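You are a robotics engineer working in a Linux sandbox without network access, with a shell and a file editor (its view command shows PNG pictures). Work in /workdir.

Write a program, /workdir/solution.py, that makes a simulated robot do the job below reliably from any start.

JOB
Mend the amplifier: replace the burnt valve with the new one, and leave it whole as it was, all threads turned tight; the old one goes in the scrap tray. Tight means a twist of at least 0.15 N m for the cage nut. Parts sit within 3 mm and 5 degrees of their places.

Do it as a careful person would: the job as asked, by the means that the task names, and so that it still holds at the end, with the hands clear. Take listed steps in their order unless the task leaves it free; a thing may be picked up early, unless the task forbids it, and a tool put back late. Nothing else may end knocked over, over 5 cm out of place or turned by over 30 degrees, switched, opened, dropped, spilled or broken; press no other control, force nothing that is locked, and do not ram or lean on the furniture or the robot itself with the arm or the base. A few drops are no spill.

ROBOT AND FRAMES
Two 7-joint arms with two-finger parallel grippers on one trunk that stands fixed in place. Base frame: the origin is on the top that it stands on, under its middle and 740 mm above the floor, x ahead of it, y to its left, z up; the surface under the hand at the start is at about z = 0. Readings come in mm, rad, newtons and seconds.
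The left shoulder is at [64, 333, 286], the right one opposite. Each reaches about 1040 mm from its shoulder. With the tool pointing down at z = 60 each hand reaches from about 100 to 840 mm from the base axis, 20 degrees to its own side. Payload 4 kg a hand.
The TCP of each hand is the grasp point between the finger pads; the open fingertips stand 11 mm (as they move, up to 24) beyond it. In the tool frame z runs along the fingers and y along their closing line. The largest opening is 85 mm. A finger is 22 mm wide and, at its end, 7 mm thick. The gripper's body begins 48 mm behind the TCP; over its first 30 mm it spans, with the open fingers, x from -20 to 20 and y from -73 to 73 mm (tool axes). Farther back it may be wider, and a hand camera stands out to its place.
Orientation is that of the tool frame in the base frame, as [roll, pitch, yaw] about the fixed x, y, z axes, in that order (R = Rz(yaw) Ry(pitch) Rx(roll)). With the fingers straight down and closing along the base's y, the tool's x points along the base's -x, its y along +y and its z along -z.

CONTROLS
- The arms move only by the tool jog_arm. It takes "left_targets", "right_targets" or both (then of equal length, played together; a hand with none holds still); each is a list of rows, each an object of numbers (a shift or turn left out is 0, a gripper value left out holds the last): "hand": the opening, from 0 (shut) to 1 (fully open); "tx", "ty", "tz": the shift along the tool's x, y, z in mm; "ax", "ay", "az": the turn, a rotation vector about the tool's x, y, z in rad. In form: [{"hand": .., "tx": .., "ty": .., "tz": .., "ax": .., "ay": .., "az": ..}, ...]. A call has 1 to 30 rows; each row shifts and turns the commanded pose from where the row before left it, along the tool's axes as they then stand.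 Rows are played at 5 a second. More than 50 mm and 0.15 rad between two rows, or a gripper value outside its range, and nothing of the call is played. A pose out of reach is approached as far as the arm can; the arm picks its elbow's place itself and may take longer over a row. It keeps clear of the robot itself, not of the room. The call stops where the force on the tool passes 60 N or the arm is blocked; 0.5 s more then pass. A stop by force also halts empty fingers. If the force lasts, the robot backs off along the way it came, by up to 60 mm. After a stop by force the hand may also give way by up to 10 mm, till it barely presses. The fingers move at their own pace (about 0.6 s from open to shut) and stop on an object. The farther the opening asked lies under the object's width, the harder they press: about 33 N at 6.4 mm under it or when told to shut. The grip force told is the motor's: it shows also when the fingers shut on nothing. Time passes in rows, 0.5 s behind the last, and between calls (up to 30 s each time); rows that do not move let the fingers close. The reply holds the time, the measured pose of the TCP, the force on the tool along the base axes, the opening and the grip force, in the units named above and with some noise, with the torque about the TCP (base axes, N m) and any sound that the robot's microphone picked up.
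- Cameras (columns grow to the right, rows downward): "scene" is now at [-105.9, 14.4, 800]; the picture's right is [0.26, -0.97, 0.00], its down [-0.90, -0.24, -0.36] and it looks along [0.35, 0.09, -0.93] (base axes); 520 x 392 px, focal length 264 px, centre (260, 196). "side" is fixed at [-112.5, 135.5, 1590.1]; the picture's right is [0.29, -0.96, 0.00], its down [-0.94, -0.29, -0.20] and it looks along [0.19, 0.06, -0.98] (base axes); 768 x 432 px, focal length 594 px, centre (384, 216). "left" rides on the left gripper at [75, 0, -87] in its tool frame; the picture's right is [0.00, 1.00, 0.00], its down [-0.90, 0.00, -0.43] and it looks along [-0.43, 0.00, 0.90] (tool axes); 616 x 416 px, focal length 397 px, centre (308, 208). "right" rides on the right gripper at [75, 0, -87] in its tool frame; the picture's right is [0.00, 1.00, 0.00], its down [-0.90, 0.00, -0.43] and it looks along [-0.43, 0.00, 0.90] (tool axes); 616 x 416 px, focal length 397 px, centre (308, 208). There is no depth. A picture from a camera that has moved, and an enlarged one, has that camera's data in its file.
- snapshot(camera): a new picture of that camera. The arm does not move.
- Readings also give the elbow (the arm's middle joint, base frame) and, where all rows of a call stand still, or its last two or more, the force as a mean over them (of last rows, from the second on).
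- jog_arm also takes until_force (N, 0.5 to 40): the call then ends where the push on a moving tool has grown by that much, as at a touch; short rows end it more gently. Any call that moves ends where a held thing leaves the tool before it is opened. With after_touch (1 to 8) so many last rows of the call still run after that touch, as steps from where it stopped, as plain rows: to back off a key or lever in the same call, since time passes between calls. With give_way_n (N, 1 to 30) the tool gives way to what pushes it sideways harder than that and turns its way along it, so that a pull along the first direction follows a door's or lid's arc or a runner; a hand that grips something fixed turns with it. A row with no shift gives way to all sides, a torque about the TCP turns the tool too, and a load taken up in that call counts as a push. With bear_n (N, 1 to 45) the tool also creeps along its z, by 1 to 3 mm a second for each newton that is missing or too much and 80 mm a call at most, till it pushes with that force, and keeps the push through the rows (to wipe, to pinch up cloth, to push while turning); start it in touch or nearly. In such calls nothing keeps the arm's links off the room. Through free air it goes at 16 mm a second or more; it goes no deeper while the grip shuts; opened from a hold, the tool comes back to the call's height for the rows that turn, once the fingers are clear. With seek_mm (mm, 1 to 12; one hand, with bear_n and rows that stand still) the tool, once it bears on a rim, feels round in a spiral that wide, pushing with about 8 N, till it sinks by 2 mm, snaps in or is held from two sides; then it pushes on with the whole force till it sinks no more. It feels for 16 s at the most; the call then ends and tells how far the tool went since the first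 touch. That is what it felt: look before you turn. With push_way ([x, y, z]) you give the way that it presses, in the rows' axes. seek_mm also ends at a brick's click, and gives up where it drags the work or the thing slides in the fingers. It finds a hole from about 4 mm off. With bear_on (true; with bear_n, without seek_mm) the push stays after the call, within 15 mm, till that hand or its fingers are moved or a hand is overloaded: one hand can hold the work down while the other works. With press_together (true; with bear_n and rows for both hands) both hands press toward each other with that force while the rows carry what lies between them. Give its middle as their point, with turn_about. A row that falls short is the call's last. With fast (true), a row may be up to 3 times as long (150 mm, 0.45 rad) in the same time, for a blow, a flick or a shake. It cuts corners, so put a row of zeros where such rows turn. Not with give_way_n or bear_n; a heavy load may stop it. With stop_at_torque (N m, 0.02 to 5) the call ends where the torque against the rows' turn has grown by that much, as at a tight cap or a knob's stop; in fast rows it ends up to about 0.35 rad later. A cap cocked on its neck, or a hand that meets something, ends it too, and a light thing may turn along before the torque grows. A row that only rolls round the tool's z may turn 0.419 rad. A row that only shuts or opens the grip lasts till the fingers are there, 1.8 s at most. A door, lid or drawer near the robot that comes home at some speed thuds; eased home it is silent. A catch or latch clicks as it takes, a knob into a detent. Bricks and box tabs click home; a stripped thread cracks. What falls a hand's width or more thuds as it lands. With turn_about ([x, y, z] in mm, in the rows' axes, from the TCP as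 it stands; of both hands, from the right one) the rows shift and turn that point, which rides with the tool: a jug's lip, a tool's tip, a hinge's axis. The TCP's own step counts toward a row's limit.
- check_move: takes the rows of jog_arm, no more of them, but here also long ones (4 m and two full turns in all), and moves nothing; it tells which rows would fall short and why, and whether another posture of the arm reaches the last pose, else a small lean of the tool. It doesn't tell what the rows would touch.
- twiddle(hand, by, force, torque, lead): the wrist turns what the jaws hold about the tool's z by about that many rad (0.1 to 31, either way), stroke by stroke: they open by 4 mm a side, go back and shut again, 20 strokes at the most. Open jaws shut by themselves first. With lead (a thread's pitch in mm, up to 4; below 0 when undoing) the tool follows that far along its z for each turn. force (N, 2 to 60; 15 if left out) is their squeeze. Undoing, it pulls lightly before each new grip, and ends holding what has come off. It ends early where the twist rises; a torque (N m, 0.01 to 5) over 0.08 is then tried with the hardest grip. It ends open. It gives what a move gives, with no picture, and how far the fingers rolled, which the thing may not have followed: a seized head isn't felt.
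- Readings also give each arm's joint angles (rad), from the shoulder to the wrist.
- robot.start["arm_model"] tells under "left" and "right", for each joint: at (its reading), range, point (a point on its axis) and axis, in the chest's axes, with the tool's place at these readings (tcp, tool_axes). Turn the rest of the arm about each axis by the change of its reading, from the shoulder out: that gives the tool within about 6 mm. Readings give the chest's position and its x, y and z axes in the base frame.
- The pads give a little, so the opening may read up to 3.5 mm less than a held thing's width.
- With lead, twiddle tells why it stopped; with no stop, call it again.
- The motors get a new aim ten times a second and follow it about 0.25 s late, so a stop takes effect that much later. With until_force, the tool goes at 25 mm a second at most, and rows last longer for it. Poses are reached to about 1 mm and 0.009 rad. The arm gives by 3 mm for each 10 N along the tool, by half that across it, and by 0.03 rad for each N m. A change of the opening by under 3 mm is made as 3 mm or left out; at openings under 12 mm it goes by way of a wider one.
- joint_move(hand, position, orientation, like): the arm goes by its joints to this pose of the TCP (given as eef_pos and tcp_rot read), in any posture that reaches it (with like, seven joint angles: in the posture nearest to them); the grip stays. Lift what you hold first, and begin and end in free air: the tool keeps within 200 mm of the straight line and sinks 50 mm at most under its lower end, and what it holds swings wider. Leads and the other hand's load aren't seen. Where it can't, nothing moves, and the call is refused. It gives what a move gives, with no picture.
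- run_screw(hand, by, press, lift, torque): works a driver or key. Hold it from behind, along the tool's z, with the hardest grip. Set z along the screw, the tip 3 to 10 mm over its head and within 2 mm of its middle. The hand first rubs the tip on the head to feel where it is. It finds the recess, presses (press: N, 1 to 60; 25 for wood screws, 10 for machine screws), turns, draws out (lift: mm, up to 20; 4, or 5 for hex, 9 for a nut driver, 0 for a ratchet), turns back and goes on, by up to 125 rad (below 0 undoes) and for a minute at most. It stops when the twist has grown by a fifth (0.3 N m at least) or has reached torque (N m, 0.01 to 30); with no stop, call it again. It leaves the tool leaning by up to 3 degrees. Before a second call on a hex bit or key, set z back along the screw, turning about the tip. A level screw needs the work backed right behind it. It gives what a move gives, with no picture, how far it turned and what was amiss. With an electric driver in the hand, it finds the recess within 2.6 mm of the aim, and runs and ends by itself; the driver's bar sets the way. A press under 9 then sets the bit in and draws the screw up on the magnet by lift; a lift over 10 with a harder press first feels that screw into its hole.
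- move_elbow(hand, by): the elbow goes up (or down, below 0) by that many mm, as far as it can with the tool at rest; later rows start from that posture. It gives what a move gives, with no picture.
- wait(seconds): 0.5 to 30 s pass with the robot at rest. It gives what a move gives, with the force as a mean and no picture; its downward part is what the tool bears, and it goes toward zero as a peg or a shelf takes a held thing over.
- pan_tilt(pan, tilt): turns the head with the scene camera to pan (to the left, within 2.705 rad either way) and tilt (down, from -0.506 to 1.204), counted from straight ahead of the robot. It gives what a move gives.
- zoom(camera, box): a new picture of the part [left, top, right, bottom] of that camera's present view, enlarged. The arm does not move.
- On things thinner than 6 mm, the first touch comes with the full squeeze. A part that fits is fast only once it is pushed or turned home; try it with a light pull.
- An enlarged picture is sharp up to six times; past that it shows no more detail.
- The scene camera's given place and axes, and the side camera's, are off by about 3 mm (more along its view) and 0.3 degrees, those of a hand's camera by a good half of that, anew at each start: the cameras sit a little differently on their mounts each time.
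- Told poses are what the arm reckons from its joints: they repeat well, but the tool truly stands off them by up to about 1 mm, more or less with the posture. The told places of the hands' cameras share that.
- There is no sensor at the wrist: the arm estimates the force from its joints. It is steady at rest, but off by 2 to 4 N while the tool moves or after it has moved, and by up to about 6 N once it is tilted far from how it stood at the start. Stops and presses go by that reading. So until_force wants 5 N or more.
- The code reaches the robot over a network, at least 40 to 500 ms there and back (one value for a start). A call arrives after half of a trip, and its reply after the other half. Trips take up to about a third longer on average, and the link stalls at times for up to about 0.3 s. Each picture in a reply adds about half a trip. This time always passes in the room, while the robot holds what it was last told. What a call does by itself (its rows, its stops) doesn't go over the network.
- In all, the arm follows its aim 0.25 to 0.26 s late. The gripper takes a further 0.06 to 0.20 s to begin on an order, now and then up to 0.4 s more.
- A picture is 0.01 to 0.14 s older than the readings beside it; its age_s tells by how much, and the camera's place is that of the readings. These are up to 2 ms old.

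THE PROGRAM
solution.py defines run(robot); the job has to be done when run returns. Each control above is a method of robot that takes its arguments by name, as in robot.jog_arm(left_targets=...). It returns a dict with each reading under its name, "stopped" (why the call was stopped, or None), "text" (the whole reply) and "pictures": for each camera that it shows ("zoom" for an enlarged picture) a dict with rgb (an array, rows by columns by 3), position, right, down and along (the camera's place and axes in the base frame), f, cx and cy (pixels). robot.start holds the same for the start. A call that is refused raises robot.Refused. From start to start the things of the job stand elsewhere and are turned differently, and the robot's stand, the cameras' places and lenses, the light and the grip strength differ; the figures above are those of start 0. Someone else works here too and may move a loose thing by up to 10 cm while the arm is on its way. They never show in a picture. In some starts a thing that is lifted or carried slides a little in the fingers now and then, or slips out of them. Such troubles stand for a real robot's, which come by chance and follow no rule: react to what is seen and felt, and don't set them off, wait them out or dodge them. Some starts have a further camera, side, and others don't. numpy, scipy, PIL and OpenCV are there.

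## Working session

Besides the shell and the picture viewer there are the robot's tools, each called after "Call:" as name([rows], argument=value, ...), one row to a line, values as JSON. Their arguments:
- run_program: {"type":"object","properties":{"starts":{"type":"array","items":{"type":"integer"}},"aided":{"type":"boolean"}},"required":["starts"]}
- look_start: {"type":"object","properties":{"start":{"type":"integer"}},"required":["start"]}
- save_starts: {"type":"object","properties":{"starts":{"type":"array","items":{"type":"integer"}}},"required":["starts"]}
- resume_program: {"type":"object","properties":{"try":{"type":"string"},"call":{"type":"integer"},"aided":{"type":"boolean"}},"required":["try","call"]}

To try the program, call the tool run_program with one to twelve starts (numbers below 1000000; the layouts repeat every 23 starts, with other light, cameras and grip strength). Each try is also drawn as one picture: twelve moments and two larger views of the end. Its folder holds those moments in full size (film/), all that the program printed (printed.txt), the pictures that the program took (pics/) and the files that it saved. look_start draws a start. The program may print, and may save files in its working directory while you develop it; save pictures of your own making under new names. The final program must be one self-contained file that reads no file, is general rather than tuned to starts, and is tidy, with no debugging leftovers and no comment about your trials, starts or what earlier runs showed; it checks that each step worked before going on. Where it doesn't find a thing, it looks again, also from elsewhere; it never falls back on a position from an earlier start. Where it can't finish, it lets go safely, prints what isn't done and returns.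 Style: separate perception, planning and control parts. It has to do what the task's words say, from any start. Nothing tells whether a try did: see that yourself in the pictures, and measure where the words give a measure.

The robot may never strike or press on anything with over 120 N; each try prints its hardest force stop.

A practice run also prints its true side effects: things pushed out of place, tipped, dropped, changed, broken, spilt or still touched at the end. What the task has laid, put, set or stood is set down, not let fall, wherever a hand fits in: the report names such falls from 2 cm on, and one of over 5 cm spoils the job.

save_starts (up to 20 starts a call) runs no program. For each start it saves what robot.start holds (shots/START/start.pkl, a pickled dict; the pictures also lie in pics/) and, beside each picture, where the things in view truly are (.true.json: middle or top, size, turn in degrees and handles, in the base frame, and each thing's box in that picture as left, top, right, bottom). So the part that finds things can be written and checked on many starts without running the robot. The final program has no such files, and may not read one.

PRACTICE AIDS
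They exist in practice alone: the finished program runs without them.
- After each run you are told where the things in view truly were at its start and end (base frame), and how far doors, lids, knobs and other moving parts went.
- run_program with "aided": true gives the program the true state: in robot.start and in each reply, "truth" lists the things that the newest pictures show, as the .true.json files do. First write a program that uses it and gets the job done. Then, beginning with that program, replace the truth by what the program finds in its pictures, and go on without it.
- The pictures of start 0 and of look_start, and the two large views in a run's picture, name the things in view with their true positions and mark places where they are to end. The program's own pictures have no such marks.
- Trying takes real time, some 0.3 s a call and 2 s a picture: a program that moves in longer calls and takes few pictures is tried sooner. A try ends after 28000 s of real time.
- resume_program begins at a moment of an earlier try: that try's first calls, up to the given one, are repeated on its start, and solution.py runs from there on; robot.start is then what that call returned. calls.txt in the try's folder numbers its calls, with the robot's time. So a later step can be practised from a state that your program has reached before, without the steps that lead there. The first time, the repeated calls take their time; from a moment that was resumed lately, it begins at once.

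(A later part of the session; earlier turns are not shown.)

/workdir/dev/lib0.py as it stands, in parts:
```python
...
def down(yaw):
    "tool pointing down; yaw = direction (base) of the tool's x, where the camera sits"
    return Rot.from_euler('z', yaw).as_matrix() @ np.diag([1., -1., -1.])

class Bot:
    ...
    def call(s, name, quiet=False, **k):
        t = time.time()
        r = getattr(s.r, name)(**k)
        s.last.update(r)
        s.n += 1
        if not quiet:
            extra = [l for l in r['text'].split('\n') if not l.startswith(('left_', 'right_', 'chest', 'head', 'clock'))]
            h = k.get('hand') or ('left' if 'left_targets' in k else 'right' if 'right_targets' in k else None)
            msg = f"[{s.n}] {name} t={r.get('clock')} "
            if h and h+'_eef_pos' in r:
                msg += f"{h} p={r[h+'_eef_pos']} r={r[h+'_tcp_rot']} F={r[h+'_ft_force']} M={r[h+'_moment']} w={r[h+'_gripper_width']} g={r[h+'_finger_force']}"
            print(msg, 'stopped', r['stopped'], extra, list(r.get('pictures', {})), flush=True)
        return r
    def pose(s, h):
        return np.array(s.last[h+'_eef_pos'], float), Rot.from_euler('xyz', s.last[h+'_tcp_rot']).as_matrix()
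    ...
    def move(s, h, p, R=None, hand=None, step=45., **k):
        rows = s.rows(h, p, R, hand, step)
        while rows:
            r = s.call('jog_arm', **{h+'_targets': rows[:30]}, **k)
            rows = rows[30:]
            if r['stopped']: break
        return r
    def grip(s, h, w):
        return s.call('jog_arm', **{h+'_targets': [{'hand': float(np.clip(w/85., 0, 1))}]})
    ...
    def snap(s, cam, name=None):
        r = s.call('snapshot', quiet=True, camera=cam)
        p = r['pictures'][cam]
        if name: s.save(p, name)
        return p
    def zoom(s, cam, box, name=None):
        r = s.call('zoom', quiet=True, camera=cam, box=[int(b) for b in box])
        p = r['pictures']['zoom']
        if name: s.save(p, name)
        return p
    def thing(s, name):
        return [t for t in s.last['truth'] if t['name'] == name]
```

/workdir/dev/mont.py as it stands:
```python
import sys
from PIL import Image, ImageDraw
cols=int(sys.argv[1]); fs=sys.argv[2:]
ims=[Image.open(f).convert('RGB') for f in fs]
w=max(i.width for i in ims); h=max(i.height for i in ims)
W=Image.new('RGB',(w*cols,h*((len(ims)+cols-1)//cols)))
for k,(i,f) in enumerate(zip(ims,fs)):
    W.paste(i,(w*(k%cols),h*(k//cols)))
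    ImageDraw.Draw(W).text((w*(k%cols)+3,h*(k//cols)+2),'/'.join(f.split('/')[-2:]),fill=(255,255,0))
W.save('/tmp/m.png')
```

```bash
cd /workdir; grep -E '^\[[0-9]' runs/006_start0/printed.txt; cat runs/006_start0/calls.txt; cd runs/006_start0; ls -la --time-style=full-iso; python3 ../../dev/mont.py 2 n0.png n1.png n2.png n5.png
```

```text
[1] jog_arm t=3.4 right p=[146.2, 10.4, 259.8] r=[-3.138, 0.0, -1.532] F=[0.4, -1.0, 0.8] M=[0.04, 0.18, -0.01] w=45.2 g=0.0 stopped None ["right joints allow a turn about the tool's z of: [6.283, -0.873]"] []
[2] jog_arm t=4.4 right p=[144.6, 11.0, 225.3] r=[-3.141, -0.002, -1.534] F=[-0.4, -0.7, 1.2] M=[-0.03, 0.04, 0.17] w=45.2 g=0.1 stopped None ["right joints allow a turn about the tool's z of: [6.283, -0.873]"] []
[4] jog_arm t=6.1 right p=[146.4, 10.6, 202.8] r=[3.14, -0.003, -1.536] F=[0.3, -0.4, 1.3] M=[0.06, 0.23, 0.12] w=45.2 g=0.0 stopped None ["right joints allow a turn about the tool's z of: [6.283, -1.047]"] []
[6] twiddle t=44.0 right p=[145.7, 11.5, 204.1] r=[-3.136, -0.007, -1.527] F=[0.8, -0.6, 0.7] M=[-0.05, 0.23, 0.12] w=36.0 g=0.1 stopped None ['fingers rolled: -6.301', 'strokes: 3'] []
[8] twiddle t=113.3 right p=[145.4, 11.4, 206.6] r=[-3.124, -0.004, -1.483] F=[0.6, -1.3, 0.8] M=[0.03, 0.18, 0.1] w=36.0 g=0.0 stopped None ['fingers rolled: -12.601', 'strokes: 5'] []
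[10] twiddle t=182.2 right p=[145.6, 12.1, 209.3] r=[-3.126, -0.004, -1.442] F=[-0.7, -0.9, -0.1] M=[0.06, 0.07, 0.07] w=36.0 g=0.1 stopped None ['fingers rolled: -12.601', 'strokes: 5'] []
[12] twiddle t=234.6 right p=[145.5, 11.3, 216.3] r=[-3.126, -0.004, -0.914] F=[-0.7, 0.2, -0.4] M=[-0.18, 0.01, 0.07] w=23.6 g=32.7 stopped it has come off its thread and is still held ['fingers rolled: -9.948', 'strokes: 4', 'stopped: it has come off its thread and is still held'] []
1 3.4 s jog_arm
2 4.4 s jog_arm
3 4.7 s snapshot
4 6.1 s jog_arm
5 6.5 s snapshot
6 44.0 s twiddle
7 44.3 s snapshot
8 113.3 s twiddle
9 113.7 s snapshot
10 182.2 s twiddle
11 182.6 s snapshot
12 234.6 s twiddle
13 235.1 s snapshot
total 3080
drwxr-xr-x 4 agent agent    4096 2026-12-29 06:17:56.621879567 +0000 .
drwxr-xr-x 6 agent agent    4096 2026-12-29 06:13:20.733867931 +0000 ..
-rw-r--r-- 1 agent agent     232 1970-01-01 00:00:00.000000000 +0000 calls.txt
drwxr-xr-x 2 agent agent    4096 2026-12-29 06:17:56.593879566 +0000 film
-rw-r--r-- 1 agent agent 1278167 1970-01-01 00:00:00.000000000 +0000 film.png
-rw-r--r-- 1 agent agent     197 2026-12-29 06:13:24.488021200 +0000 n0.json
-rw-r--r-- 1 agent agent  290640 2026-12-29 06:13:24.481868089 +0000 n0.png
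-rw-r--r-- 1 agent agent     198 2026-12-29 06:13:26.001765602 +0000 n1.json
-rw-r--r-- 1 agent agent  297108 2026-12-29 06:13:25.997868153 +0000 n1.png
-rw-r--r-- 1 agent agent     198 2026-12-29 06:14:09.905212264 +0000 n2.json
-rw-r--r-- 1 agent agent  291884 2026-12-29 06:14:09.901870005 +0000 n2.png
-rw-r--r-- 1 agent agent     198 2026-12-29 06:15:28.048807907 +0000 n3.json
-rw-r--r-- 1 agent agent  300556 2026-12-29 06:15:28.041873301 +0000 n3.png
-rw-r--r-- 1 agent agent     198 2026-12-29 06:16:43.813142768 +0000 n4.json
-rw-r--r-- 1 agent agent  302707 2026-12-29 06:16:43.809876496 +0000 n4.png
-rw-r--r-- 1 agent agent     199 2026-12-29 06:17:41.047633615 +0000 n5.json
-rw-r--r-- 1 agent agent  324170 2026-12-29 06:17:41.041878910 +0000 n5.png
drwxr-xr-x 2 agent agent    4096 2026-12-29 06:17:40.914538340 +0000 pics
-rw-r--r-- 1 agent agent    3422 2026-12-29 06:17:41.047633615 +0000 printed.txt
-rw-r--r-- 1 agent agent    3619 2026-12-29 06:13:20.741006930 +0000 solution.py
```

View /tmp/m.png

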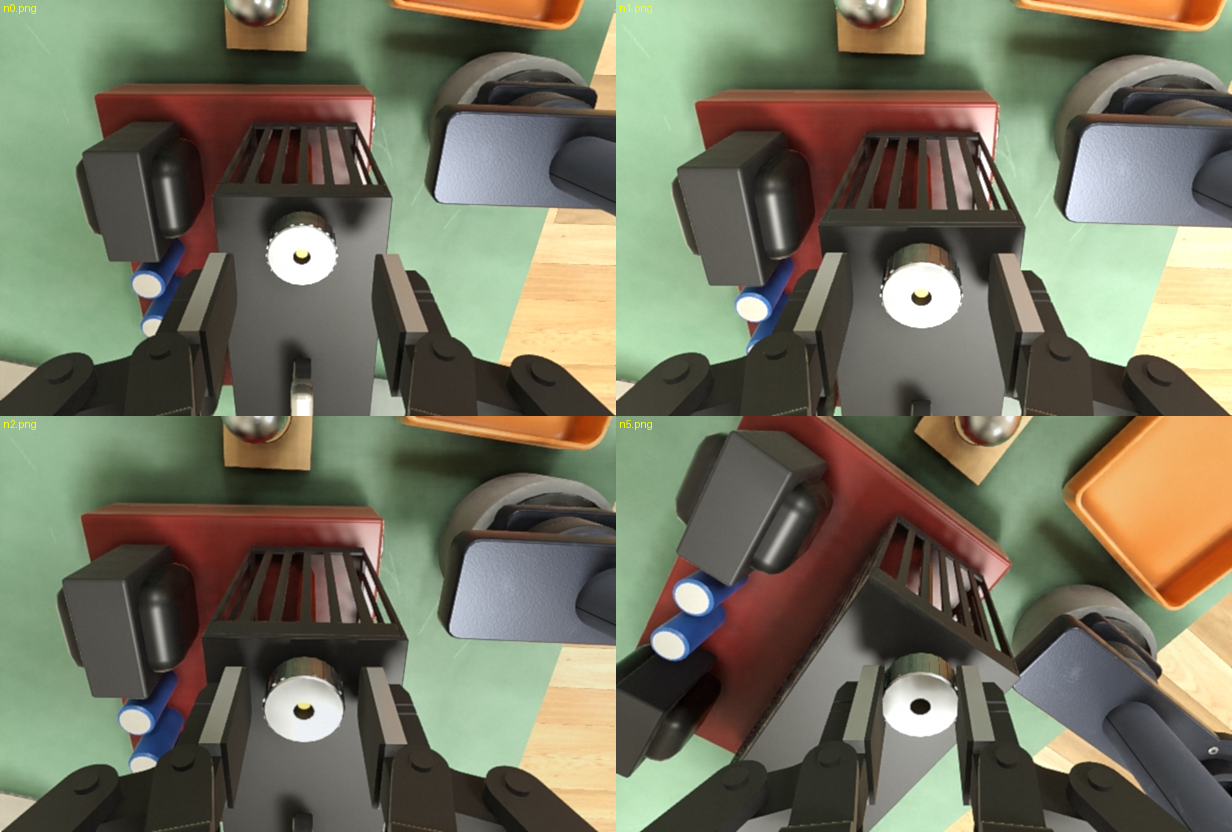

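```bash
cd /workdir/dev; cat > e3.py <<'EOF'
def run(robot):
    b = Bot(robot)
    h='right'
    b.call('wait', seconds=0.5)
    R = down(np.radians(-88))
    p,_=b.pose(h)
    b.move(h, p+[0,0,50])
    b.move(h, [330,-280,260], R)
    b.move(h, [330,-280,45], R)
    b.call('wait', seconds=0.5)
    b.move(h, [330,-280,20], R, step=2, until_force=6)
    b.snap(h,'p0')
    b.grip(h,45)
    b.move(h, [330,-280,120], R)
    b.snap(h,'p1'); print(b.thing('cage nut'))
    b.move(h, [330,-280,260], R)
    b.move(h, [139,203,260], R)
    b.move(h, [139,203,260], R)
    b.snap(h,'p2')
    b.move(h, [139,203,203], R, step=20)
    b.move(h, [139,203,203], R)
    print(b.last['right_joint angles'])
    q7=b.last['right_joint angles'][6]
    n=12
    b.call('jog_arm', right_targets=[{'az':0.419,'hand':36/85}]*n)
    print(b.last['right_joint angles'])
    for i in range(7):
        b.call('jog_arm', right_targets=[{'hand':18/85}]+[{'az':-0.419}]*n)
        print(b.last['right_joint angles'])
        b.call('jog_arm', right_targets=[{'hand':34/85},{'tz':-0.8}]+[{'az':0.419}]*n)
    b.snap(h,'p3'); print(b.thing('cage nut'), b.thing('amplifier chassis'))
    r=b.call('twiddle', hand=h, by=-12.6, lead=-1.0)
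    b.snap(h,'p4'); print(b.thing('cage nut'), b.thing('amplifier chassis'))
EOF
cat lib0.py e3.py > ../solution.py
```

```text
(no output)
```

Call:
resume_program(try="006_start0", call=13, aided=true)

```text
start 0: the program ran to its end; ended at 398 s after 34 calls; force stops 0; side effects: amp nut0 is still touched; picture: runs/007_start0/film.png
truly, at the start (base frame, mm): amplifier chassis middle [186.0, 109.0, 94.0], turned -88.0 degrees; valve cage middle [143.0, 107.0, 128.0], turned -88.0 degrees; new valve middle [175.0, -76.0, 55.0], turned -180.0 degrees; cage nut middle [139.0, 203.0, 184.0], turned -88.0 degrees; cage nut middle [146.0, 11.0, 184.0], turned -88.0 degrees; scrap tray top [30.0, -151.0, 2.0], turned -95.0 degrees
truly, at the end (base frame, mm): amplifier chassis middle [186.0, 109.0, 94.0], turned -88.0 degrees; valve cage middle [143.0, 107.0, 128.0], turned -88.0 degrees; new valve middle [175.0, -76.0, 55.0], turned -180.0 degrees; cage nut middle [139.0, 203.0, 195.0], turned -123.0 degrees; cage nut middle [330.0, -281.0, 8.0], turned 92.0 degrees; scrap tray top [30.0, -151.0, 2.0], turned -95.0 degrees; valve stand middle [175.0, -106.0, 11.0], turned -90.0 degrees; scrap tray middle [30.0, -151.0, 18.0], turned -95.0 degrees; amplifier leaflet middle [426.0, 497.0, 133.0], turned -105.0 degrees
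0.004, -1.53] F=[0.0, -1.4, 2.6] M=[0.04, 0.09, 0.17] w=23.6 g=25.2 stopped None ["right joints allow a turn about the tool's z of: [6.283, -0.524]"] []
[0.853, 1.114, -1.553, 1.286, 1.126, 1.677, 2.594]
[27] jog_arm t=322.2 right p=[138.9, 203.0, 208.1] r=[3.142, 0.002, -0.281] F=[0.3, -0.2, 0.4] M=[-0.21, 0.21, 0.21] w=34.0 g=0.2 stopped None ["right joints allow a turn about the tool's z of: [0.175, -5.411]"] []
[28] jog_arm t=327.7 right p=[139.6, 203.3, 208.7] r=[3.14, 0.002, -1.533] F=[-0.9, -0.6, 3.1] M=[-0.06, 0.09, 0.23] w=23.6 g=26.0 stopped None ["right joints allow a turn about the tool's z of: [6.283, -0.524]"] []
[0.853, 1.08, -1.499, 1.283, 1.08, 1.641, 2.615]
[29] jog_arm t=333.2 right p=[139.4, 202.9, 208.2] r=[3.142, 0.004, -0.286] F=[-0.4, 0.0, 0.7] M=[-0.06, 0.22, -0.05] w=34.0 g=0.1 stopped None ["right joints allow a turn about the tool's z of: [0.0, -5.411]"] []
[30] jog_arm t=338.8 right p=[139.2, 203.2, 209.8] r=[3.14, 0.004, -1.536] F=[-1.2, -1.9, 2.7] M=[-0.01, 0.06, 0.22] w=23.6 g=25.5 stopped None ["right joints allow a turn about the tool's z of: [6.283, -0.524]"] []
[0.852, 1.096, -1.529, 1.283, 1.103, 1.662, 2.601]
[31] jog_arm t=344.5 right p=[138.9, 202.5, 209.7] r=[3.14, 0.002, -0.283] F=[0.4, -0.7, 0.8] M=[0.08, 0.1, 0.36] w=34.0 g=0.2 stopped None ["right joints allow a turn about the tool's z of: [0.0, -5.411]"] []
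[{'name': 'cage nut', 'centre': [139.0, 203.0, 189.0], 'size': [25.0, 24.0, 15.0], 'yaw': 129.0, 'tilt': 0, 'foot_top_z': [182.0, 197.0]}, {'name': 'cage nut', 'centre': [330.0, -281.0, 8.0], 'size': [25.0, 24.0, 15.0], 'yaw': 92.0, 'tilt': 0, 'foot_top_z': [0.0, 15.0]}] [{'name': 'amplifier chassis', 'centre': [186.0, 109.0, 94.0], 'size': [260.0, 184.0, 188.0], 'yaw': -88.0, 'tilt': 0, 'foot_top_z': [0.0, 188.0]}]
[33] twiddle t=397.3 right p=[139.2, 203.2, 215.2] r=[3.135, 0.002, -1.334] F=[0.2, -0.1, 0.3] M=[0.04, 0.22, 0.17] w=24.8 g=32.8 stopped it has come off its thread and is still held ['fingers rolled: -8.221', 'strokes: 6', 'stopped: it has come off its thread and is still held'] []
[{'name': 'cage nut', 'centre': [139.0, 203.0, 195.0], 'size': [25.0, 24.0, 15.0], 'yaw': -123.0, 'tilt': 0, 'foot_top_z': [187.0, 203.0]}, {'name': 'cage nut', 'centre': [330.0, -281.0, 8.0], 'size': [25.0, 24.0, 15.0], 'yaw': 92.0, 'tilt': 0, 'foot_top_z': [0.0, 15.0]}] [{'name': 'amplifier chassis', 'centre': [186.0, 109.0, 94.0], 'size': [260.0, 184.0, 188.0], 'yaw': -88.0, 'tilt': 0, 'foot_top_z': [0.0, 188.0]}]
```

```bash
cd /workdir; grep -E '^\[[0-9]' runs/007_start0/printed.txt | cut -c1-170; cd dev;  cat > e4.py <<'EOF'
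def run(robot):
    b = Bot(robot)
    h='right'
    b.call('wait', seconds=0.5)
    R = down(np.radians(-88))
    p,_=b.pose(h)
    b.move(h, p+[0,0,50])
    b.move(h, [330,-360,260], R)
    b.move(h, [330,-360,45], R)
    b.move(h, [330,-360,20], R, step=2, until_force=6)
    b.grip(h,45)
    b.move(h, [330,-360,260], R)
    b.move(h, [143,107,260], R)
    b.snap(h,'c0')
    b.move(h, [143,107,205], R, step=20)
    b.snap(h,'c1')
    b.grip(h,0)
    b.call('wait', seconds=0.5, quiet=False)
    b.move(h, [143,107,230], R, step=5)
    r=b.call('wait', seconds=0.5); print(r['right_mean force'])
    b.move(h, [143,107,360], R, step=15)
    b.snap(h,'c2')
    b.zoom('scene',[170,90,330,240],'c2s')
    b.move(h, [380,-100,360], R)
    b.move(h, [440,-130,170], R)
    b.move(h, [440,-130,140], R, step=2, until_force=6)
    b.snap(h,'c3')
    b.grip(h,45)
    b.move(h, [440,-130,300], R)
    b.zoom('scene',[195,145,315,235],'c4s')
    b.move(h, [143,60,260], R, hand=1)
    b.snap(h,'c5')
    b.move(h, [143,-30,220], R, hand=1)
    b.snap(h,'c6')
    b.move(h, [143,107,240], down(np.pi+0.035), hand=1)
    b.snap(h,'c7')
    for t in b.last['truth']: print(t)
EOF
cat lib0.py e4.py > ../solution.py
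```

```text
[1] wait t=236.6  stopped None [] []
[2] jog_arm t=237.9 right p=[145.5, 11.0, 266.9] r=[-3.126, -0.004, -0.915] F=[-1.1, -0.6, 0.6] M=[-0.09, 0.01, 0.04] w=23.6 g=33.0 stopped None ["right joints allow a tu
[3] jog_arm t=241.2 right p=[331.0, -278.4, 259.6] r=[-3.142, -0.002, -1.536] F=[0.0, 0.8, 0.7] M=[-0.26, 0.07, 0.16] w=23.6 g=32.6 stopped None ["right joints allow a tu
[4] jog_arm t=243.8 right p=[329.5, -280.3, 44.6] r=[-3.14, 0.0, -1.536] F=[0.2, -0.1, -0.1] M=[-0.05, 0.23, 0.07] w=23.6 g=33.0 stopped None ["right joints allow a turn 
[5] wait t=245.2  stopped None [] []
[6] jog_arm t=248.4 right p=[330.1, -280.1, 28.9] r=[-3.142, 0.0, -1.536] F=[0.5, 0.3, 0.6] M=[-0.15, 0.26, 0.25] w=23.6 g=32.7 stopped stopped in row 12 (right hand): th
[8] jog_arm t=250.3 right p=[330.2, -280.1, 28.9] r=[-3.142, 0.0, -1.536] F=[0.5, 0.4, 0.3] M=[-0.16, 0.24, 0.25] w=44.8 g=0.1 stopped None ["right joints allow a turn ab
[9] jog_arm t=251.9 right p=[329.7, -279.8, 120.0] r=[-3.14, 0.0, -1.536] F=[0.1, -0.7, -1.1] M=[0.07, 0.18, 0.11] w=44.8 g=0.0 stopped None ["right joints allow a turn a
[11] jog_arm t=254.4 right p=[330.2, -281.1, 260.5] r=[-3.14, 0.0, -1.536] F=[-0.1, -0.4, -0.2] M=[-0.11, 0.07, 0.18] w=44.8 g=0.0 stopped None ["right joints allow a tur
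[12] jog_arm t=257.6 right p=[138.0, 203.9, 261.2] r=[3.138, -0.003, -1.536] F=[-0.6, -0.7, 0.4] M=[0.04, 0.15, 0.0] w=44.8 g=0.0 stopped None ["right joints allow a turn
[13] jog_arm t=258.8 right p=[139.7, 202.6, 260.3] r=[3.138, 0.001, -1.536] F=[-0.9, -0.1, 0.4] M=[-0.04, 0.02, 0.02] w=44.8 g=0.0 stopped None ["right joints allow a tur
[15] jog_arm t=261.2 right p=[138.9, 202.8, 202.3] r=[-3.136, 0.003, -1.536] F=[0.2, -0.6, 0.1] M=[-0.05, 0.28, 0.05] w=44.8 g=0.0 stopped None ["right joints allow a tur
[16] jog_arm t=262.3 right p=[139.0, 202.7, 203.6] r=[3.138, 0.002, -1.538] F=[0.3, -0.9, -0.6] M=[-0.02, 0.28, 0.09] w=44.8 g=0.0 stopped None ["right joints allow a tur
[0.853, 1.058, -1.445, 1.292, 1.042, 1.599, 2.625]
[17] jog_arm t=267.2 right p=[139.4, 202.7, 203.3] r=[3.138, 0.002, -0.283] F=[-0.3, -0.1, 0.5] M=[-0.13, 0.15, 0.12] w=36.0 g=0.1 stopped None ["right joints allow a tur
[1.925, 0.775, 0.988, 1.339, -0.641, 1.363, -1.225]
[18] jog_arm t=272.6 right p=[139.3, 202.9, 204.3] r=[-3.141, 0.003, -1.531] F=[-0.8, -1.5, 3.5] M=[-0.01, 0.1, 0.16] w=23.6 g=25.0 stopped None ["right joints allow a tu
[0.852, 1.08, -1.489, 1.293, 1.079, 1.628, 2.613]
[19] jog_arm t=278.3 right p=[138.9, 202.8, 204.6] r=[-3.14, 0.002, -0.281] F=[0.3, -1.3, 0.6] M=[0.11, 0.24, 0.16] w=34.0 g=0.1 stopped None ["right joints allow a turn 
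[20] jog_arm t=283.8 right p=[139.4, 203.3, 205.9] r=[3.142, 0.005, -1.532] F=[-0.7, -2.3, 1.5] M=[-0.02, 0.11, 0.2] w=23.6 g=25.4 stopped None ["right joints allow a tur
[0.852, 1.115, -1.55, 1.292, 1.127, 1.67, 2.59]
[21] jog_arm t=289.3 right p=[139.2, 203.1, 205.1] r=[3.142, 0.002, -0.286] F=[0.6, -0.2, 0.6] M=[-0.01, 0.16, 0.17] w=34.0 g=0.1 stopped None ["right joints allow a turn
[22] jog_arm t=294.6 right p=[139.2, 203.4, 206.7] r=[3.141, 0.004, -1.531] F=[-1.9, -0.6, 2.7] M=[-0.24, -0.04, 0.13] w=23.6 g=25.8 stopped None ["right joints allow a t
[0.853, 1.115, -1.552, 1.288, 1.127, 1.676, 2.592]
[23] jog_arm t=300.3 right p=[139.6, 202.9, 205.5] r=[-3.14, 0.0, -0.281] F=[0.5, -1.0, 0.3] M=[0.02, 0.27, 0.11] w=34.0 g=0.2 stopped None ["right joints allow a turn ab
[24] jog_arm t=305.8 right p=[139.5, 202.9, 207.2] r=[3.14, 0.005, -1.536] F=[-1.0, -0.8, 2.7] M=[0.1, 0.16, 0.17] w=23.6 g=25.9 stopped None ["right joints allow a turn 
[0.85, 1.114, -1.553, 1.29, 1.127, 1.674, 2.587]
[25] jog_arm t=311.3 right p=[139.3, 202.8, 207.2] r=[-3.139, 0.002, -0.283] F=[0.0, -0.7, 0.3] M=[0.1, 0.16, 0.18] w=34.0 g=0.0 stopped None ["right joints allow a turn 
[26] jog_arm t=316.7 right p=[139.4, 203.3, 207.9] r=[-3.141, 0.004, -1.53] F=[0.0, -1.4, 2.6] M=[0.04, 0.09, 0.17] w=23.6 g=25.2 stopped None ["right joints allow a turn
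[0.853, 1.114, -1.553, 1.286, 1.126, 1.677, 2.594]
[27] jog_arm t=322.2 right p=[138.9, 203.0, 208.1] r=[3.142, 0.002, -0.281] F=[0.3, -0.2, 0.4] M=[-0.21, 0.21, 0.21] w=34.0 g=0.2 stopped None ["right joints allow a turn
[28] jog_arm t=327.7 right p=[139.6, 203.3, 208.7] r=[3.14, 0.002, -1.533] F=[-0.9, -0.6, 3.1] M=[-0.06, 0.09, 0.23] w=23.6 g=26.0 stopped None ["right joints allow a tur
[0.853, 1.08, -1.499, 1.283, 1.08, 1.641, 2.615]
[29] jog_arm t=333.2 right p=[139.4, 202.9, 208.2] r=[3.142, 0.004, -0.286] F=[-0.4, 0.0, 0.7] M=[-0.06, 0.22, -0.05] w=34.0 g=0.1 stopped None ["right joints allow a tur
[30] jog_arm t=338.8 right p=[139.2, 203.2, 209.8] r=[3.14, 0.004, -1.536] F=[-1.2, -1.9, 2.7] M=[-0.01, 0.06, 0.22] w=23.6 g=25.5 stopped None ["right joints allow a tur
[0.852, 1.096, -1.529, 1.283, 1.103, 1.662, 2.601]
[31] jog_arm t=344.5 right p=[138.9, 202.5, 209.7] r=[3.14, 0.002, -0.283] F=[0.4, -0.7, 0.8] M=[0.08, 0.1, 0.36] w=34.0 g=0.2 stopped None ["right joints allow a turn ab
[33] twiddle t=397.3 right p=[139.2, 203.2, 215.2] r=[3.135, 0.002, -1.334] F=[0.2, -0.1, 0.3] M=[0.04, 0.22, 0.17] w=24.8 g=32.8 stopped it has come off its thread and i
```

Call:
resume_program(try="007_start0", call=47, aided=true)

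```text
start 0: the program ran to its end; ended at 453 s after 32 calls; force stops 0; side effects: none; picture: runs/008_start0/film.png
truly, at the start (base frame, mm): amplifier chassis middle [186.0, 109.0, 94.0], turned -88.0 degrees; valve cage middle [143.0, 107.0, 128.0], turned -88.0 degrees; new valve middle [175.0, -76.0, 55.0], turned -180.0 degrees; cage nut middle [139.0, 203.0, 184.0], turned -88.0 degrees; cage nut middle [146.0, 11.0, 184.0], turned -88.0 degrees; scrap tray top [30.0, -151.0, 2.0], turned -95.0 degrees
truly, at the end (base frame, mm): amplifier chassis middle [186.0, 109.0, 94.0], turned -88.0 degrees; valve clamp middle [143.0, 107.0, 154.0], turned -88.0 degrees; valve cage middle [440.0, -129.0, 73.0], turned -88.0 degrees; good valve middle [142.0, 135.0, 102.0], turned -88.0 degrees; new valve middle [175.0, -76.0, 55.0], turned -180.0 degrees; clamp cap middle [141.0, 171.0, 155.0], turned -88.0 degrees; clamp cap middle [145.0, 43.0, 155.0], turned -88.0 degrees; cage nut middle [307.0, -364.0, 12.0], turned -55.0 degrees; cage nut middle [330.0, -281.0, 8.0], turned 92.0 degrees; burnt valve middle [144.0, 79.0, 102.0], turned -88.0 degrees; scrap tray top [30.0, -151.0, 2.0], turned -95.0 degrees; valve stand middle [175.0, -106.0, 11.0], turned -90.0 degrees; scrap tray middle [30.0, -151.0, 18.0], turned -95.0 degrees
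 g=0.1 stopped None ['right hand out of reach, approached as far as the arm can: row 2 (row 2: joint 6, 7 at its end (1 is at the shoulder); short by 38.0 mm and 0.0 rad)', "right joints allow a turn about the tool's z of: [6.283, 0.0]"] []
[27] jog_arm t=445.9 right p=[142.9, 61.1, 259.5] r=[-3.14, -0.003, -1.54] F=[-0.2, -0.9, 0.4] M=[0.09, 0.02, 0.09] w=85.1 g=0.1 stopped None ["right joints allow a turn about the tool's z of: [6.283, -0.873]"] []
[29] jog_arm t=448.0 right p=[143.3, -30.4, 219.2] r=[-3.14, 0.002, -1.539] F=[0.0, 0.5, 0.4] M=[-0.01, 0.2, 0.06] w=85.1 g=0.0 stopped None ["right joints allow a turn about the tool's z of: [6.283, -1.047]"] []
[31] jog_arm t=451.9 right p=[142.4, 107.7, 240.2] r=[-3.141, -0.002, -3.101] F=[-1.5, -0.8, -0.1] M=[0.11, 0.01, 0.05] w=85.1 g=0.1 stopped None ["right joints allow a turn about the tool's z of: [4.887, -2.269]"] []
{'name': 'amplifier chassis', 'centre': [186.0, 109.0, 94.0], 'size': [260.0, 184.0, 188.0], 'yaw': -88.0, 'tilt': 0, 'foot_top_z': [0.0, 188.0]}
{'name': 'valve clamp', 'centre': [143.0, 107.0, 154.0], 'size': [152.0, 34.0, 22.0], 'yaw': -88.0, 'tilt': 0, 'foot_top_z': [143.0, 165.0]}
{'name': 'valve cage', 'centre': [440.0, -129.0, 73.0], 'size': [226.0, 68.0, 145.0], 'yaw': -88.0, 'tilt': 0, 'foot_top_z': [0.0, 145.0]}
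{'name': 'good valve', 'centre': [142.0, 135.0, 102.0], 'size': [31.0, 31.0, 90.0], 'yaw': -88.0, 'tilt': 0, 'foot_top_z': [57.0, 147.0]}
{'name': 'new valve', 'centre': [175.0, -76.0, 55.0], 'size': [31.0, 31.0, 90.0], 'yaw': -180.0, 'tilt': 0, 'foot_top_z': [10.0, 100.0]}
{'name': 'clamp cap', 'centre': [141.0, 171.0, 155.0], 'size': [17.0, 16.0, 18.0], 'yaw': -88.0, 'tilt': 0, 'foot_top_z': [146.0, 164.0]}
{'name': 'clamp cap', 'centre': [145.0, 43.0, 155.0], 'size': [17.0, 16.0, 18.0], 'yaw': -88.0, 'tilt': 0, 'foot_top_z': [146.0, 164.0]}
{'name': 'cage nut', 'centre': [307.0, -364.0, 12.0], 'size': [25.0, 24.0, 15.0], 'yaw': -55.0, 'tilt': 90, 'foot_top_z': [-4.0, 27.0]}
{'name': 'burnt valve', 'centre': [144.0, 79.0, 102.0], 'size': [31.0, 31.0, 90.0], 'yaw': -88.0, 'tilt': 0, 'foot_top_z': [57.0, 147.0]}
{'name': 'scrap tray', 'top': [30.0, -151.0, 2.0], 'size': [150.0, 110.0], 'yaw': -95.0}
{'name': 'valve stand', 'centre': [175.0, -106.0, 11.0], 'size': [120.0, 54.0, 22.0], 'yaw': -90.0, 'tilt': 0, 'foot_top_z': [0.0, 22.0]}
{'name': 'scrap tray', 'centre': [30.0, -151.0, 18.0], 'size': [160.0, 120.0, 35.0], 'yaw': -95.0, 'tilt': 0, 'foot_top_z': [0.0, 35.0]}
```

```bash
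cd /workdir; grep -E '^\[[0-9]' runs/008_start0/printed.txt | sed -E 's/"right joints allow[^"]*"//' | cut -c1-260; cd runs/008_start0;  python3 ../../dev/mont.py 3 c1.png c2.png c2s.png c4s.png c5.png c6.png c7.png c3.png c0.png
```

```text
[1] wait t=399.3  stopped None [] []
[2] jog_arm t=400.5 right p=[138.5, 203.0, 265.8] r=[3.135, 0.003, -1.334] F=[-0.3, -0.3, -0.7] M=[-0.05, 0.05, 0.09] w=24.8 g=32.9 stopped None [] []
[3] jog_arm t=404.2 right p=[317.9, -321.0, 259.4] r=[-3.14, -0.002, -1.52] F=[-0.6, 0.0, -0.9] M=[-0.2, 0.03, 0.09] w=24.8 g=32.7 stopped None ['right hand out of reach, approached as far as the arm can: row 14 (row 14: joint 6, 7 at its end (1 is at the shou
[4] jog_arm t=406.0 right p=[325.9, -350.6, 87.9] r=[-3.138, 0.0, -1.538] F=[-0.5, -0.5, -0.9] M=[0.0, 0.1, 0.18] w=24.8 g=33.0 stopped None ['right hand out of reach, approached as far as the arm can: row 5 (row 5: joint 6, 7 at its end (1 is at the shoulder)
[5] jog_arm t=408.7 right p=[325.2, -350.7, 73.1] r=[-3.138, -0.008, -1.544] F=[-0.5, -0.6, -0.1] M=[0.06, 0.05, 0.14] w=24.8 g=32.1 stopped None ['right hand out of reach, approached as far as the arm can: row 9 (row 9: joint 6, 7 at its end (1 is at the shou
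[6] jog_arm t=410.7 right p=[324.6, -351.5, 64.3] r=[-3.138, -0.008, -1.544] F=[-0.5, -0.9, -0.5] M=[0.04, 0.06, 0.17] w=24.8 g=32.7 stopped None [] []
[7] jog_arm t=412.1 right p=[324.7, -351.6, 64.4] r=[-3.138, -0.008, -1.544] F=[-0.6, -0.9, 0.1] M=[0.04, 0.04, 0.17] w=44.8 g=0.1 stopped None [] []
[8] jog_arm t=413.3 right p=[326.2, -354.1, 132.8] r=[-3.136, -0.008, -1.544] F=[-0.3, -0.2, -0.4] M=[-0.01, 0.27, 0.15] w=44.8 g=0.2 stopped None ['right hand out of reach, approached as far as the arm can: row 2 (row 2: joint 6, 7 at its end (1 is at the sho
[9] jog_arm t=416.6 right p=[143.8, 107.5, 259.2] r=[-3.14, -0.005, -1.538] F=[-0.2, -1.0, -0.5] M=[0.17, 0.11, 0.14] w=44.8 g=0.1 stopped None [] []
[11] jog_arm t=418.7 right p=[142.1, 107.0, 205.3] r=[-3.142, 0.004, -1.539] F=[0.0, -0.3, 0.9] M=[0.0, 0.18, 0.13] w=44.8 g=0.0 stopped None [] []
[13] jog_arm t=421.4 right p=[142.4, 107.1, 205.5] r=[3.14, 0.007, -1.537] F=[1.1, -0.3, 1.0] M=[-0.01, 0.23, 0.16] w=8.8 g=33.4 stopped None [] []
[14] wait t=422.8  stopped None [] []
[15] jog_arm t=424.6 right p=[143.3, 106.8, 229.8] r=[3.141, -0.002, -1.538] F=[0.7, -0.1, -4.0] M=[-0.06, 0.28, 0.1] w=8.8 g=32.4 stopped None [] []
[16] wait t=425.9  stopped None [] []
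[0.65, -0.07, -3.98]
[17] jog_arm t=428.6 right p=[143.1, 107.2, 360.4] r=[3.141, -0.002, -1.538] F=[0.4, -0.6, -3.7] M=[-0.01, 0.14, 0.16] w=8.8 g=32.8 stopped None [] []
[20] jog_arm t=432.4 right p=[374.5, -92.7, 357.9] r=[-3.14, 0.002, -1.531] F=[-0.1, 0.0, -3.0] M=[-0.22, 0.13, 0.02] w=8.8 g=33.3 stopped None ['right hand out of reach, approached as far as the arm can: row 7 (row 7: joint 6, 7 at its end (1 is at the should
[21] jog_arm t=435.0 right p=[438.9, -129.8, 170.4] r=[-3.14, 0.002, -1.539] F=[-1.3, -0.8, -2.9] M=[-0.04, -0.04, 0.08] w=8.8 g=33.0 stopped None [] []
[22] jog_arm t=438.5 right p=[440.2, -128.8, 150.4] r=[-3.14, 0.005, -1.538] F=[0.3, -1.8, -1.8] M=[0.13, 0.22, 0.03] w=8.8 g=33.1 stopped stopped in row 13 (right hand): the force on the tool changed by as much as was asked; the commanded pose now lies on the
[24] jog_arm t=441.4 right p=[440.5, -129.7, 149.2] r=[-3.141, 0.004, -1.538] F=[0.1, -1.5, 0.9] M=[0.09, 0.15, -0.02] w=45.2 g=0.1 stopped None [] []
[25] jog_arm t=442.7 right p=[438.4, -129.2, 187.5] r=[-3.14, 0.004, -1.54] F=[0.3, -1.2, -0.4] M=[0.06, 0.17, 0.16] w=45.2 g=0.1 stopped None ['right hand out of reach, approached as far as the arm can: row 2 (row 2: joint 6, 7 at its end (1 is at the shoulde
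[27] jog_arm t=445.9 right p=[142.9, 61.1, 259.5] r=[-3.14, -0.003, -1.54] F=[-0.2, -0.9, 0.4] M=[0.09, 0.02, 0.09] w=85.1 g=0.1 stopped None [] []
[29] jog_arm t=448.0 right p=[143.3, -30.4, 219.2] r=[-3.14, 0.002, -1.539] F=[0.0, 0.5, 0.4] M=[-0.01, 0.2, 0.06] w=85.1 g=0.0 stopped None [] []
[31] jog_arm t=451.9 right p=[142.4, 107.7, 240.2] r=[-3.141, -0.002, -3.101] F=[-1.5, -0.8, -0.1] M=[0.11, 0.01, 0.05] w=85.1 g=0.1 stopped None [] []
```

View /tmp/m.png

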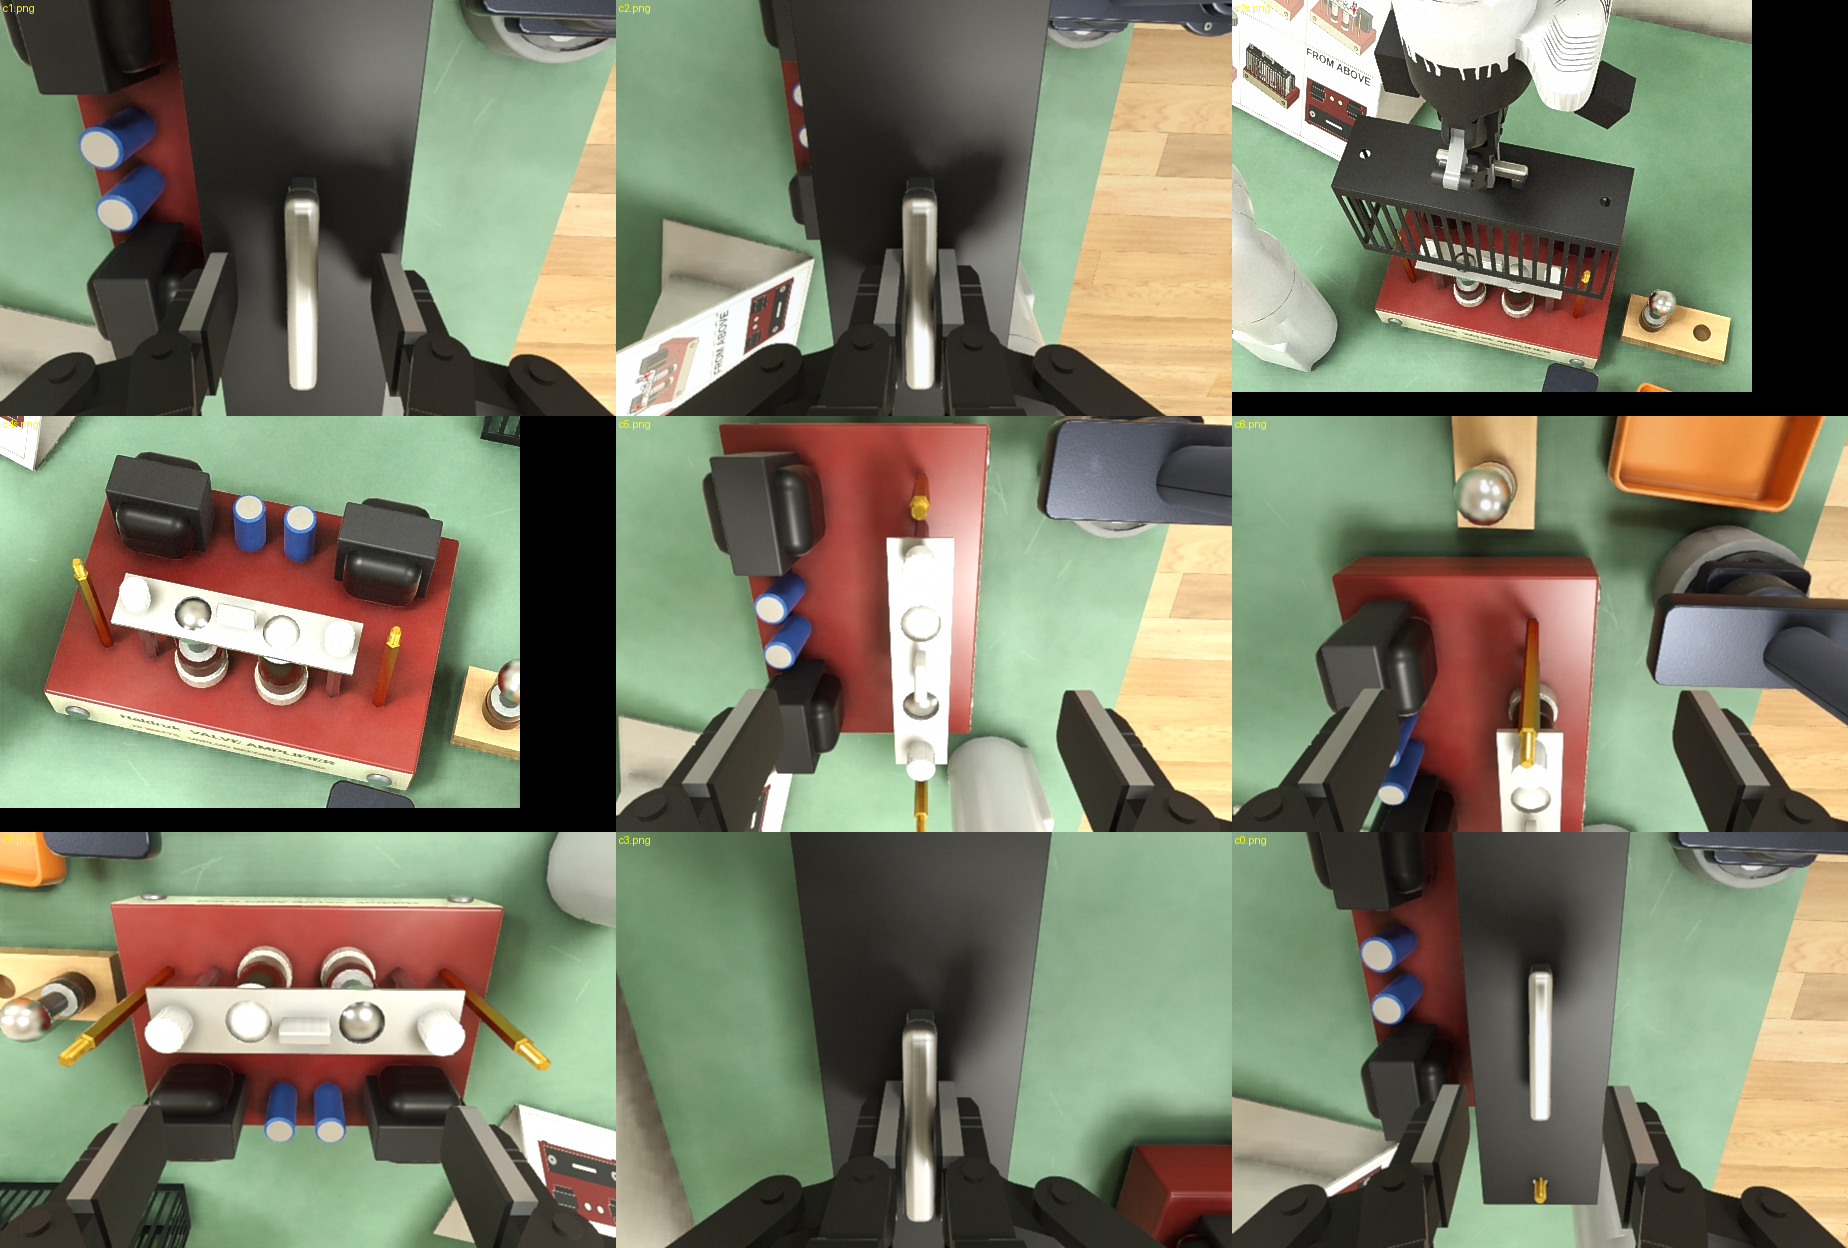

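```bash
cd /workdir/dev; grep -m1 'commanded pose' ../runs/008_start0/printed.txt; grep -m1 'stopped in row' ../runs/007_start0/printed.txt
python3 - <<'EOF'
s=open('lib0.py').read()
s=s.replace('''if not l.startswith(('left_', 'right_', 'chest', 'head', 'clock'))]''','''if not l.startswith(('left_', 'right_', 'chest', 'head', 'clock', 'stopped')) and 'joints allow' not in l]''')
s=s.replace('''h = k.get('hand') or ('left' if 'left_targets' in k else 'right' if 'right_targets' in k else None)''','''h = k.get('hand') or ('left' if 'left_targets' in k else 'right')''')
s=s.replace('''g={r[h+'_finger_force']}"''','''g={r[h+'_finger_force']} mF={r.get(h+'_mean force')}"''')
s+='''    def yaw(s, h):
        p, R = s.pose(h)
        y = np.arctan2(R[1,0], R[0,0])
        sh = np.array([64, -333 if h=='right' else 333])
        az = np.arctan2(p[1]-sh[1], p[0]-sh[0])
        q7 = s.last[h+'_joint angles'][6]
        g = az + (q7 if h=='right' else -q7)
        return y + 2*np.pi*np.round((g-y)/2/np.pi)
    def go(s, h, p, yaw=None, hand=None, step=45., **k):
        p0, R0 = s.pose(h); y0 = s.yaw(h)
        yaw = y0 if yaw is None else np.radians(yaw)
        n = int(max(1, np.ceil(abs(yaw-y0)/2.5)))
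        rows = []; p = np.array(p, float); pa, Ra = p0, R0
        for i in range(1, n+1):
            pb = p0+(p-p0)*i/n; Rb = down(y0+(yaw-y0)*i/n)
            rows += s.rows(h, pb, Rb, hand, step, p0=pa, R0=Ra); pa, Ra = pb, Rb
        while rows:
            r = s.call('jog_arm', **{h+'_targets': rows[:30]}, **k)
            rows = rows[30:]
            if r['stopped']: break
        return r
    def tr(s, *names):
        for t in s.last['truth']:
            if t['name'] in names and 'centre' in t: print('   ', t['name'], t['centre'], t['yaw'], t['tilt'], t['foot_top_z'])
'''
open('lib0.py','w').write(s)
EOF
cat > e5.py <<'EOF'
def run(robot):
    b = Bot(robot)
    h='right'
    b.call('wait', seconds=0.5)
    b.go(h,[145,43,240],92,hand=35/85)
    print(b.last['right_joint angles'], b.last['right_elbow'])
    for i in range(3): b.call('wait', seconds=0.5)
    for i in range(3): b.call('jog_arm', right_targets=[{}])
    for i in range(4): b.call('jog_arm', right_targets=[{'tx':0.3}])
    for i in range(4): b.call('jog_arm', right_targets=[{'tx':-0.3}])
    for i in range(4): b.call('jog_arm', right_targets=[{'ty':0.3}])
    b.snap(h,'a0')
    b.go(h,[145,43,172],92,step=20)
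    b.snap(h,'a1')
    b.grip(h,0)
    b.call('wait', seconds=0.5)
    for i in range(8):
        b.call('jog_arm', right_targets=[{'tz':-2}])
    b.snap(h,'a2'); b.tr('clamp cap','amplifier chassis','valve clamp')
    b.go(h,[145,43,240],92,step=10)
    b.snap(h,'a3'); b.tr('clamp cap','amplifier chassis','valve clamp')
    b.go(h,[400,-300,240],30)
    b.go(h,[400,-300,40],30)
    b.go(h,[400,-300,15],30,step=2,until_force=6)
    b.grip(h,35)
    b.go(h,[400,-300,240],30)
    b.snap(h,'a4'); b.tr('clamp cap')
    b.go(h,[141,171,240],92)
    b.snap(h,'a5')
    b.go(h,[141,171,172],92,step=20)
    b.grip(h,0)
    for i in range(8):
        b.call('jog_arm', right_targets=[{'tz':-2}])
    b.go(h,[141,171,240],92,step=10)
    b.go(h,[460,-330,240],30)
    b.go(h,[460,-330,40],30)
    b.go(h,[460,-330,15],30,step=2,until_force=6)
    b.grip(h,35)
    b.go(h,[460,-330,240],30)
    b.go(h,[143,107,240],92)
    b.snap(h,'a6');  b.tr('clamp cap','amplifier chassis','valve clamp')
    b.go(h,[143,107,173],92,step=20)
    b.snap(h,'a7')
    b.grip(h,0)
    for i in range(4):
        b.call('jog_arm', right_targets=[{'tz':-4}])
    b.go(h,[143,107,240],92,step=10)
    b.snap(h,'a8');  b.tr('clamp cap','amplifier chassis','valve clamp')
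    b.go(h,[340,-130,240],92)
    b.go(h,[340,-130,45],92)
    b.go(h,[340,-130,15],92,step=2,until_force=6)
    b.grip(h,35)
    b.go(h,[340,-130,240],92)
    b.snap(h,'a9');  b.tr('valve clamp')
    b.go(h,[144,79,240],92, hand=50/85)
    b.snap(h,'a10')
EOF
cat lib0.py e5.py > ../solution.py
```

```text
[22] jog_arm t=438.5 right p=[440.2, -128.8, 150.4] r=[-3.14, 0.005, -1.538] F=[0.3, -1.8, -1.8] M=[0.13, 0.22, 0.03] w=8.8 g=33.1 stopped stopped in row 13 (right hand): the force on the tool changed by as much as was asked; the commanded pose now lies on the row's line, as far along as the tool got ["right joints allow a turn about the tool's z of: [6.283, 0.0]", "stopped in row 13 (right hand): the force on the tool changed by as much as was asked; the commanded pose now lies on the row's line, as far along as the tool got"] []
[6] jog_arm t=248.4 right p=[330.1, -280.1, 28.9] r=[-3.142, 0.0, -1.536] F=[0.5, 0.3, 0.6] M=[-0.15, 0.26, 0.25] w=23.6 g=32.7 stopped stopped in row 12 (right hand): the force on the tool changed by as much as was asked; the commanded pose now lies on the row's line, as far along as the tool got ["right joints allow a turn about the tool's z of: [6.109, -0.175]", "stopped in row 12 (right hand): the force on the tool changed by as much as was asked; the commanded pose now lies on the row's line, as far along as the tool got"] []
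```

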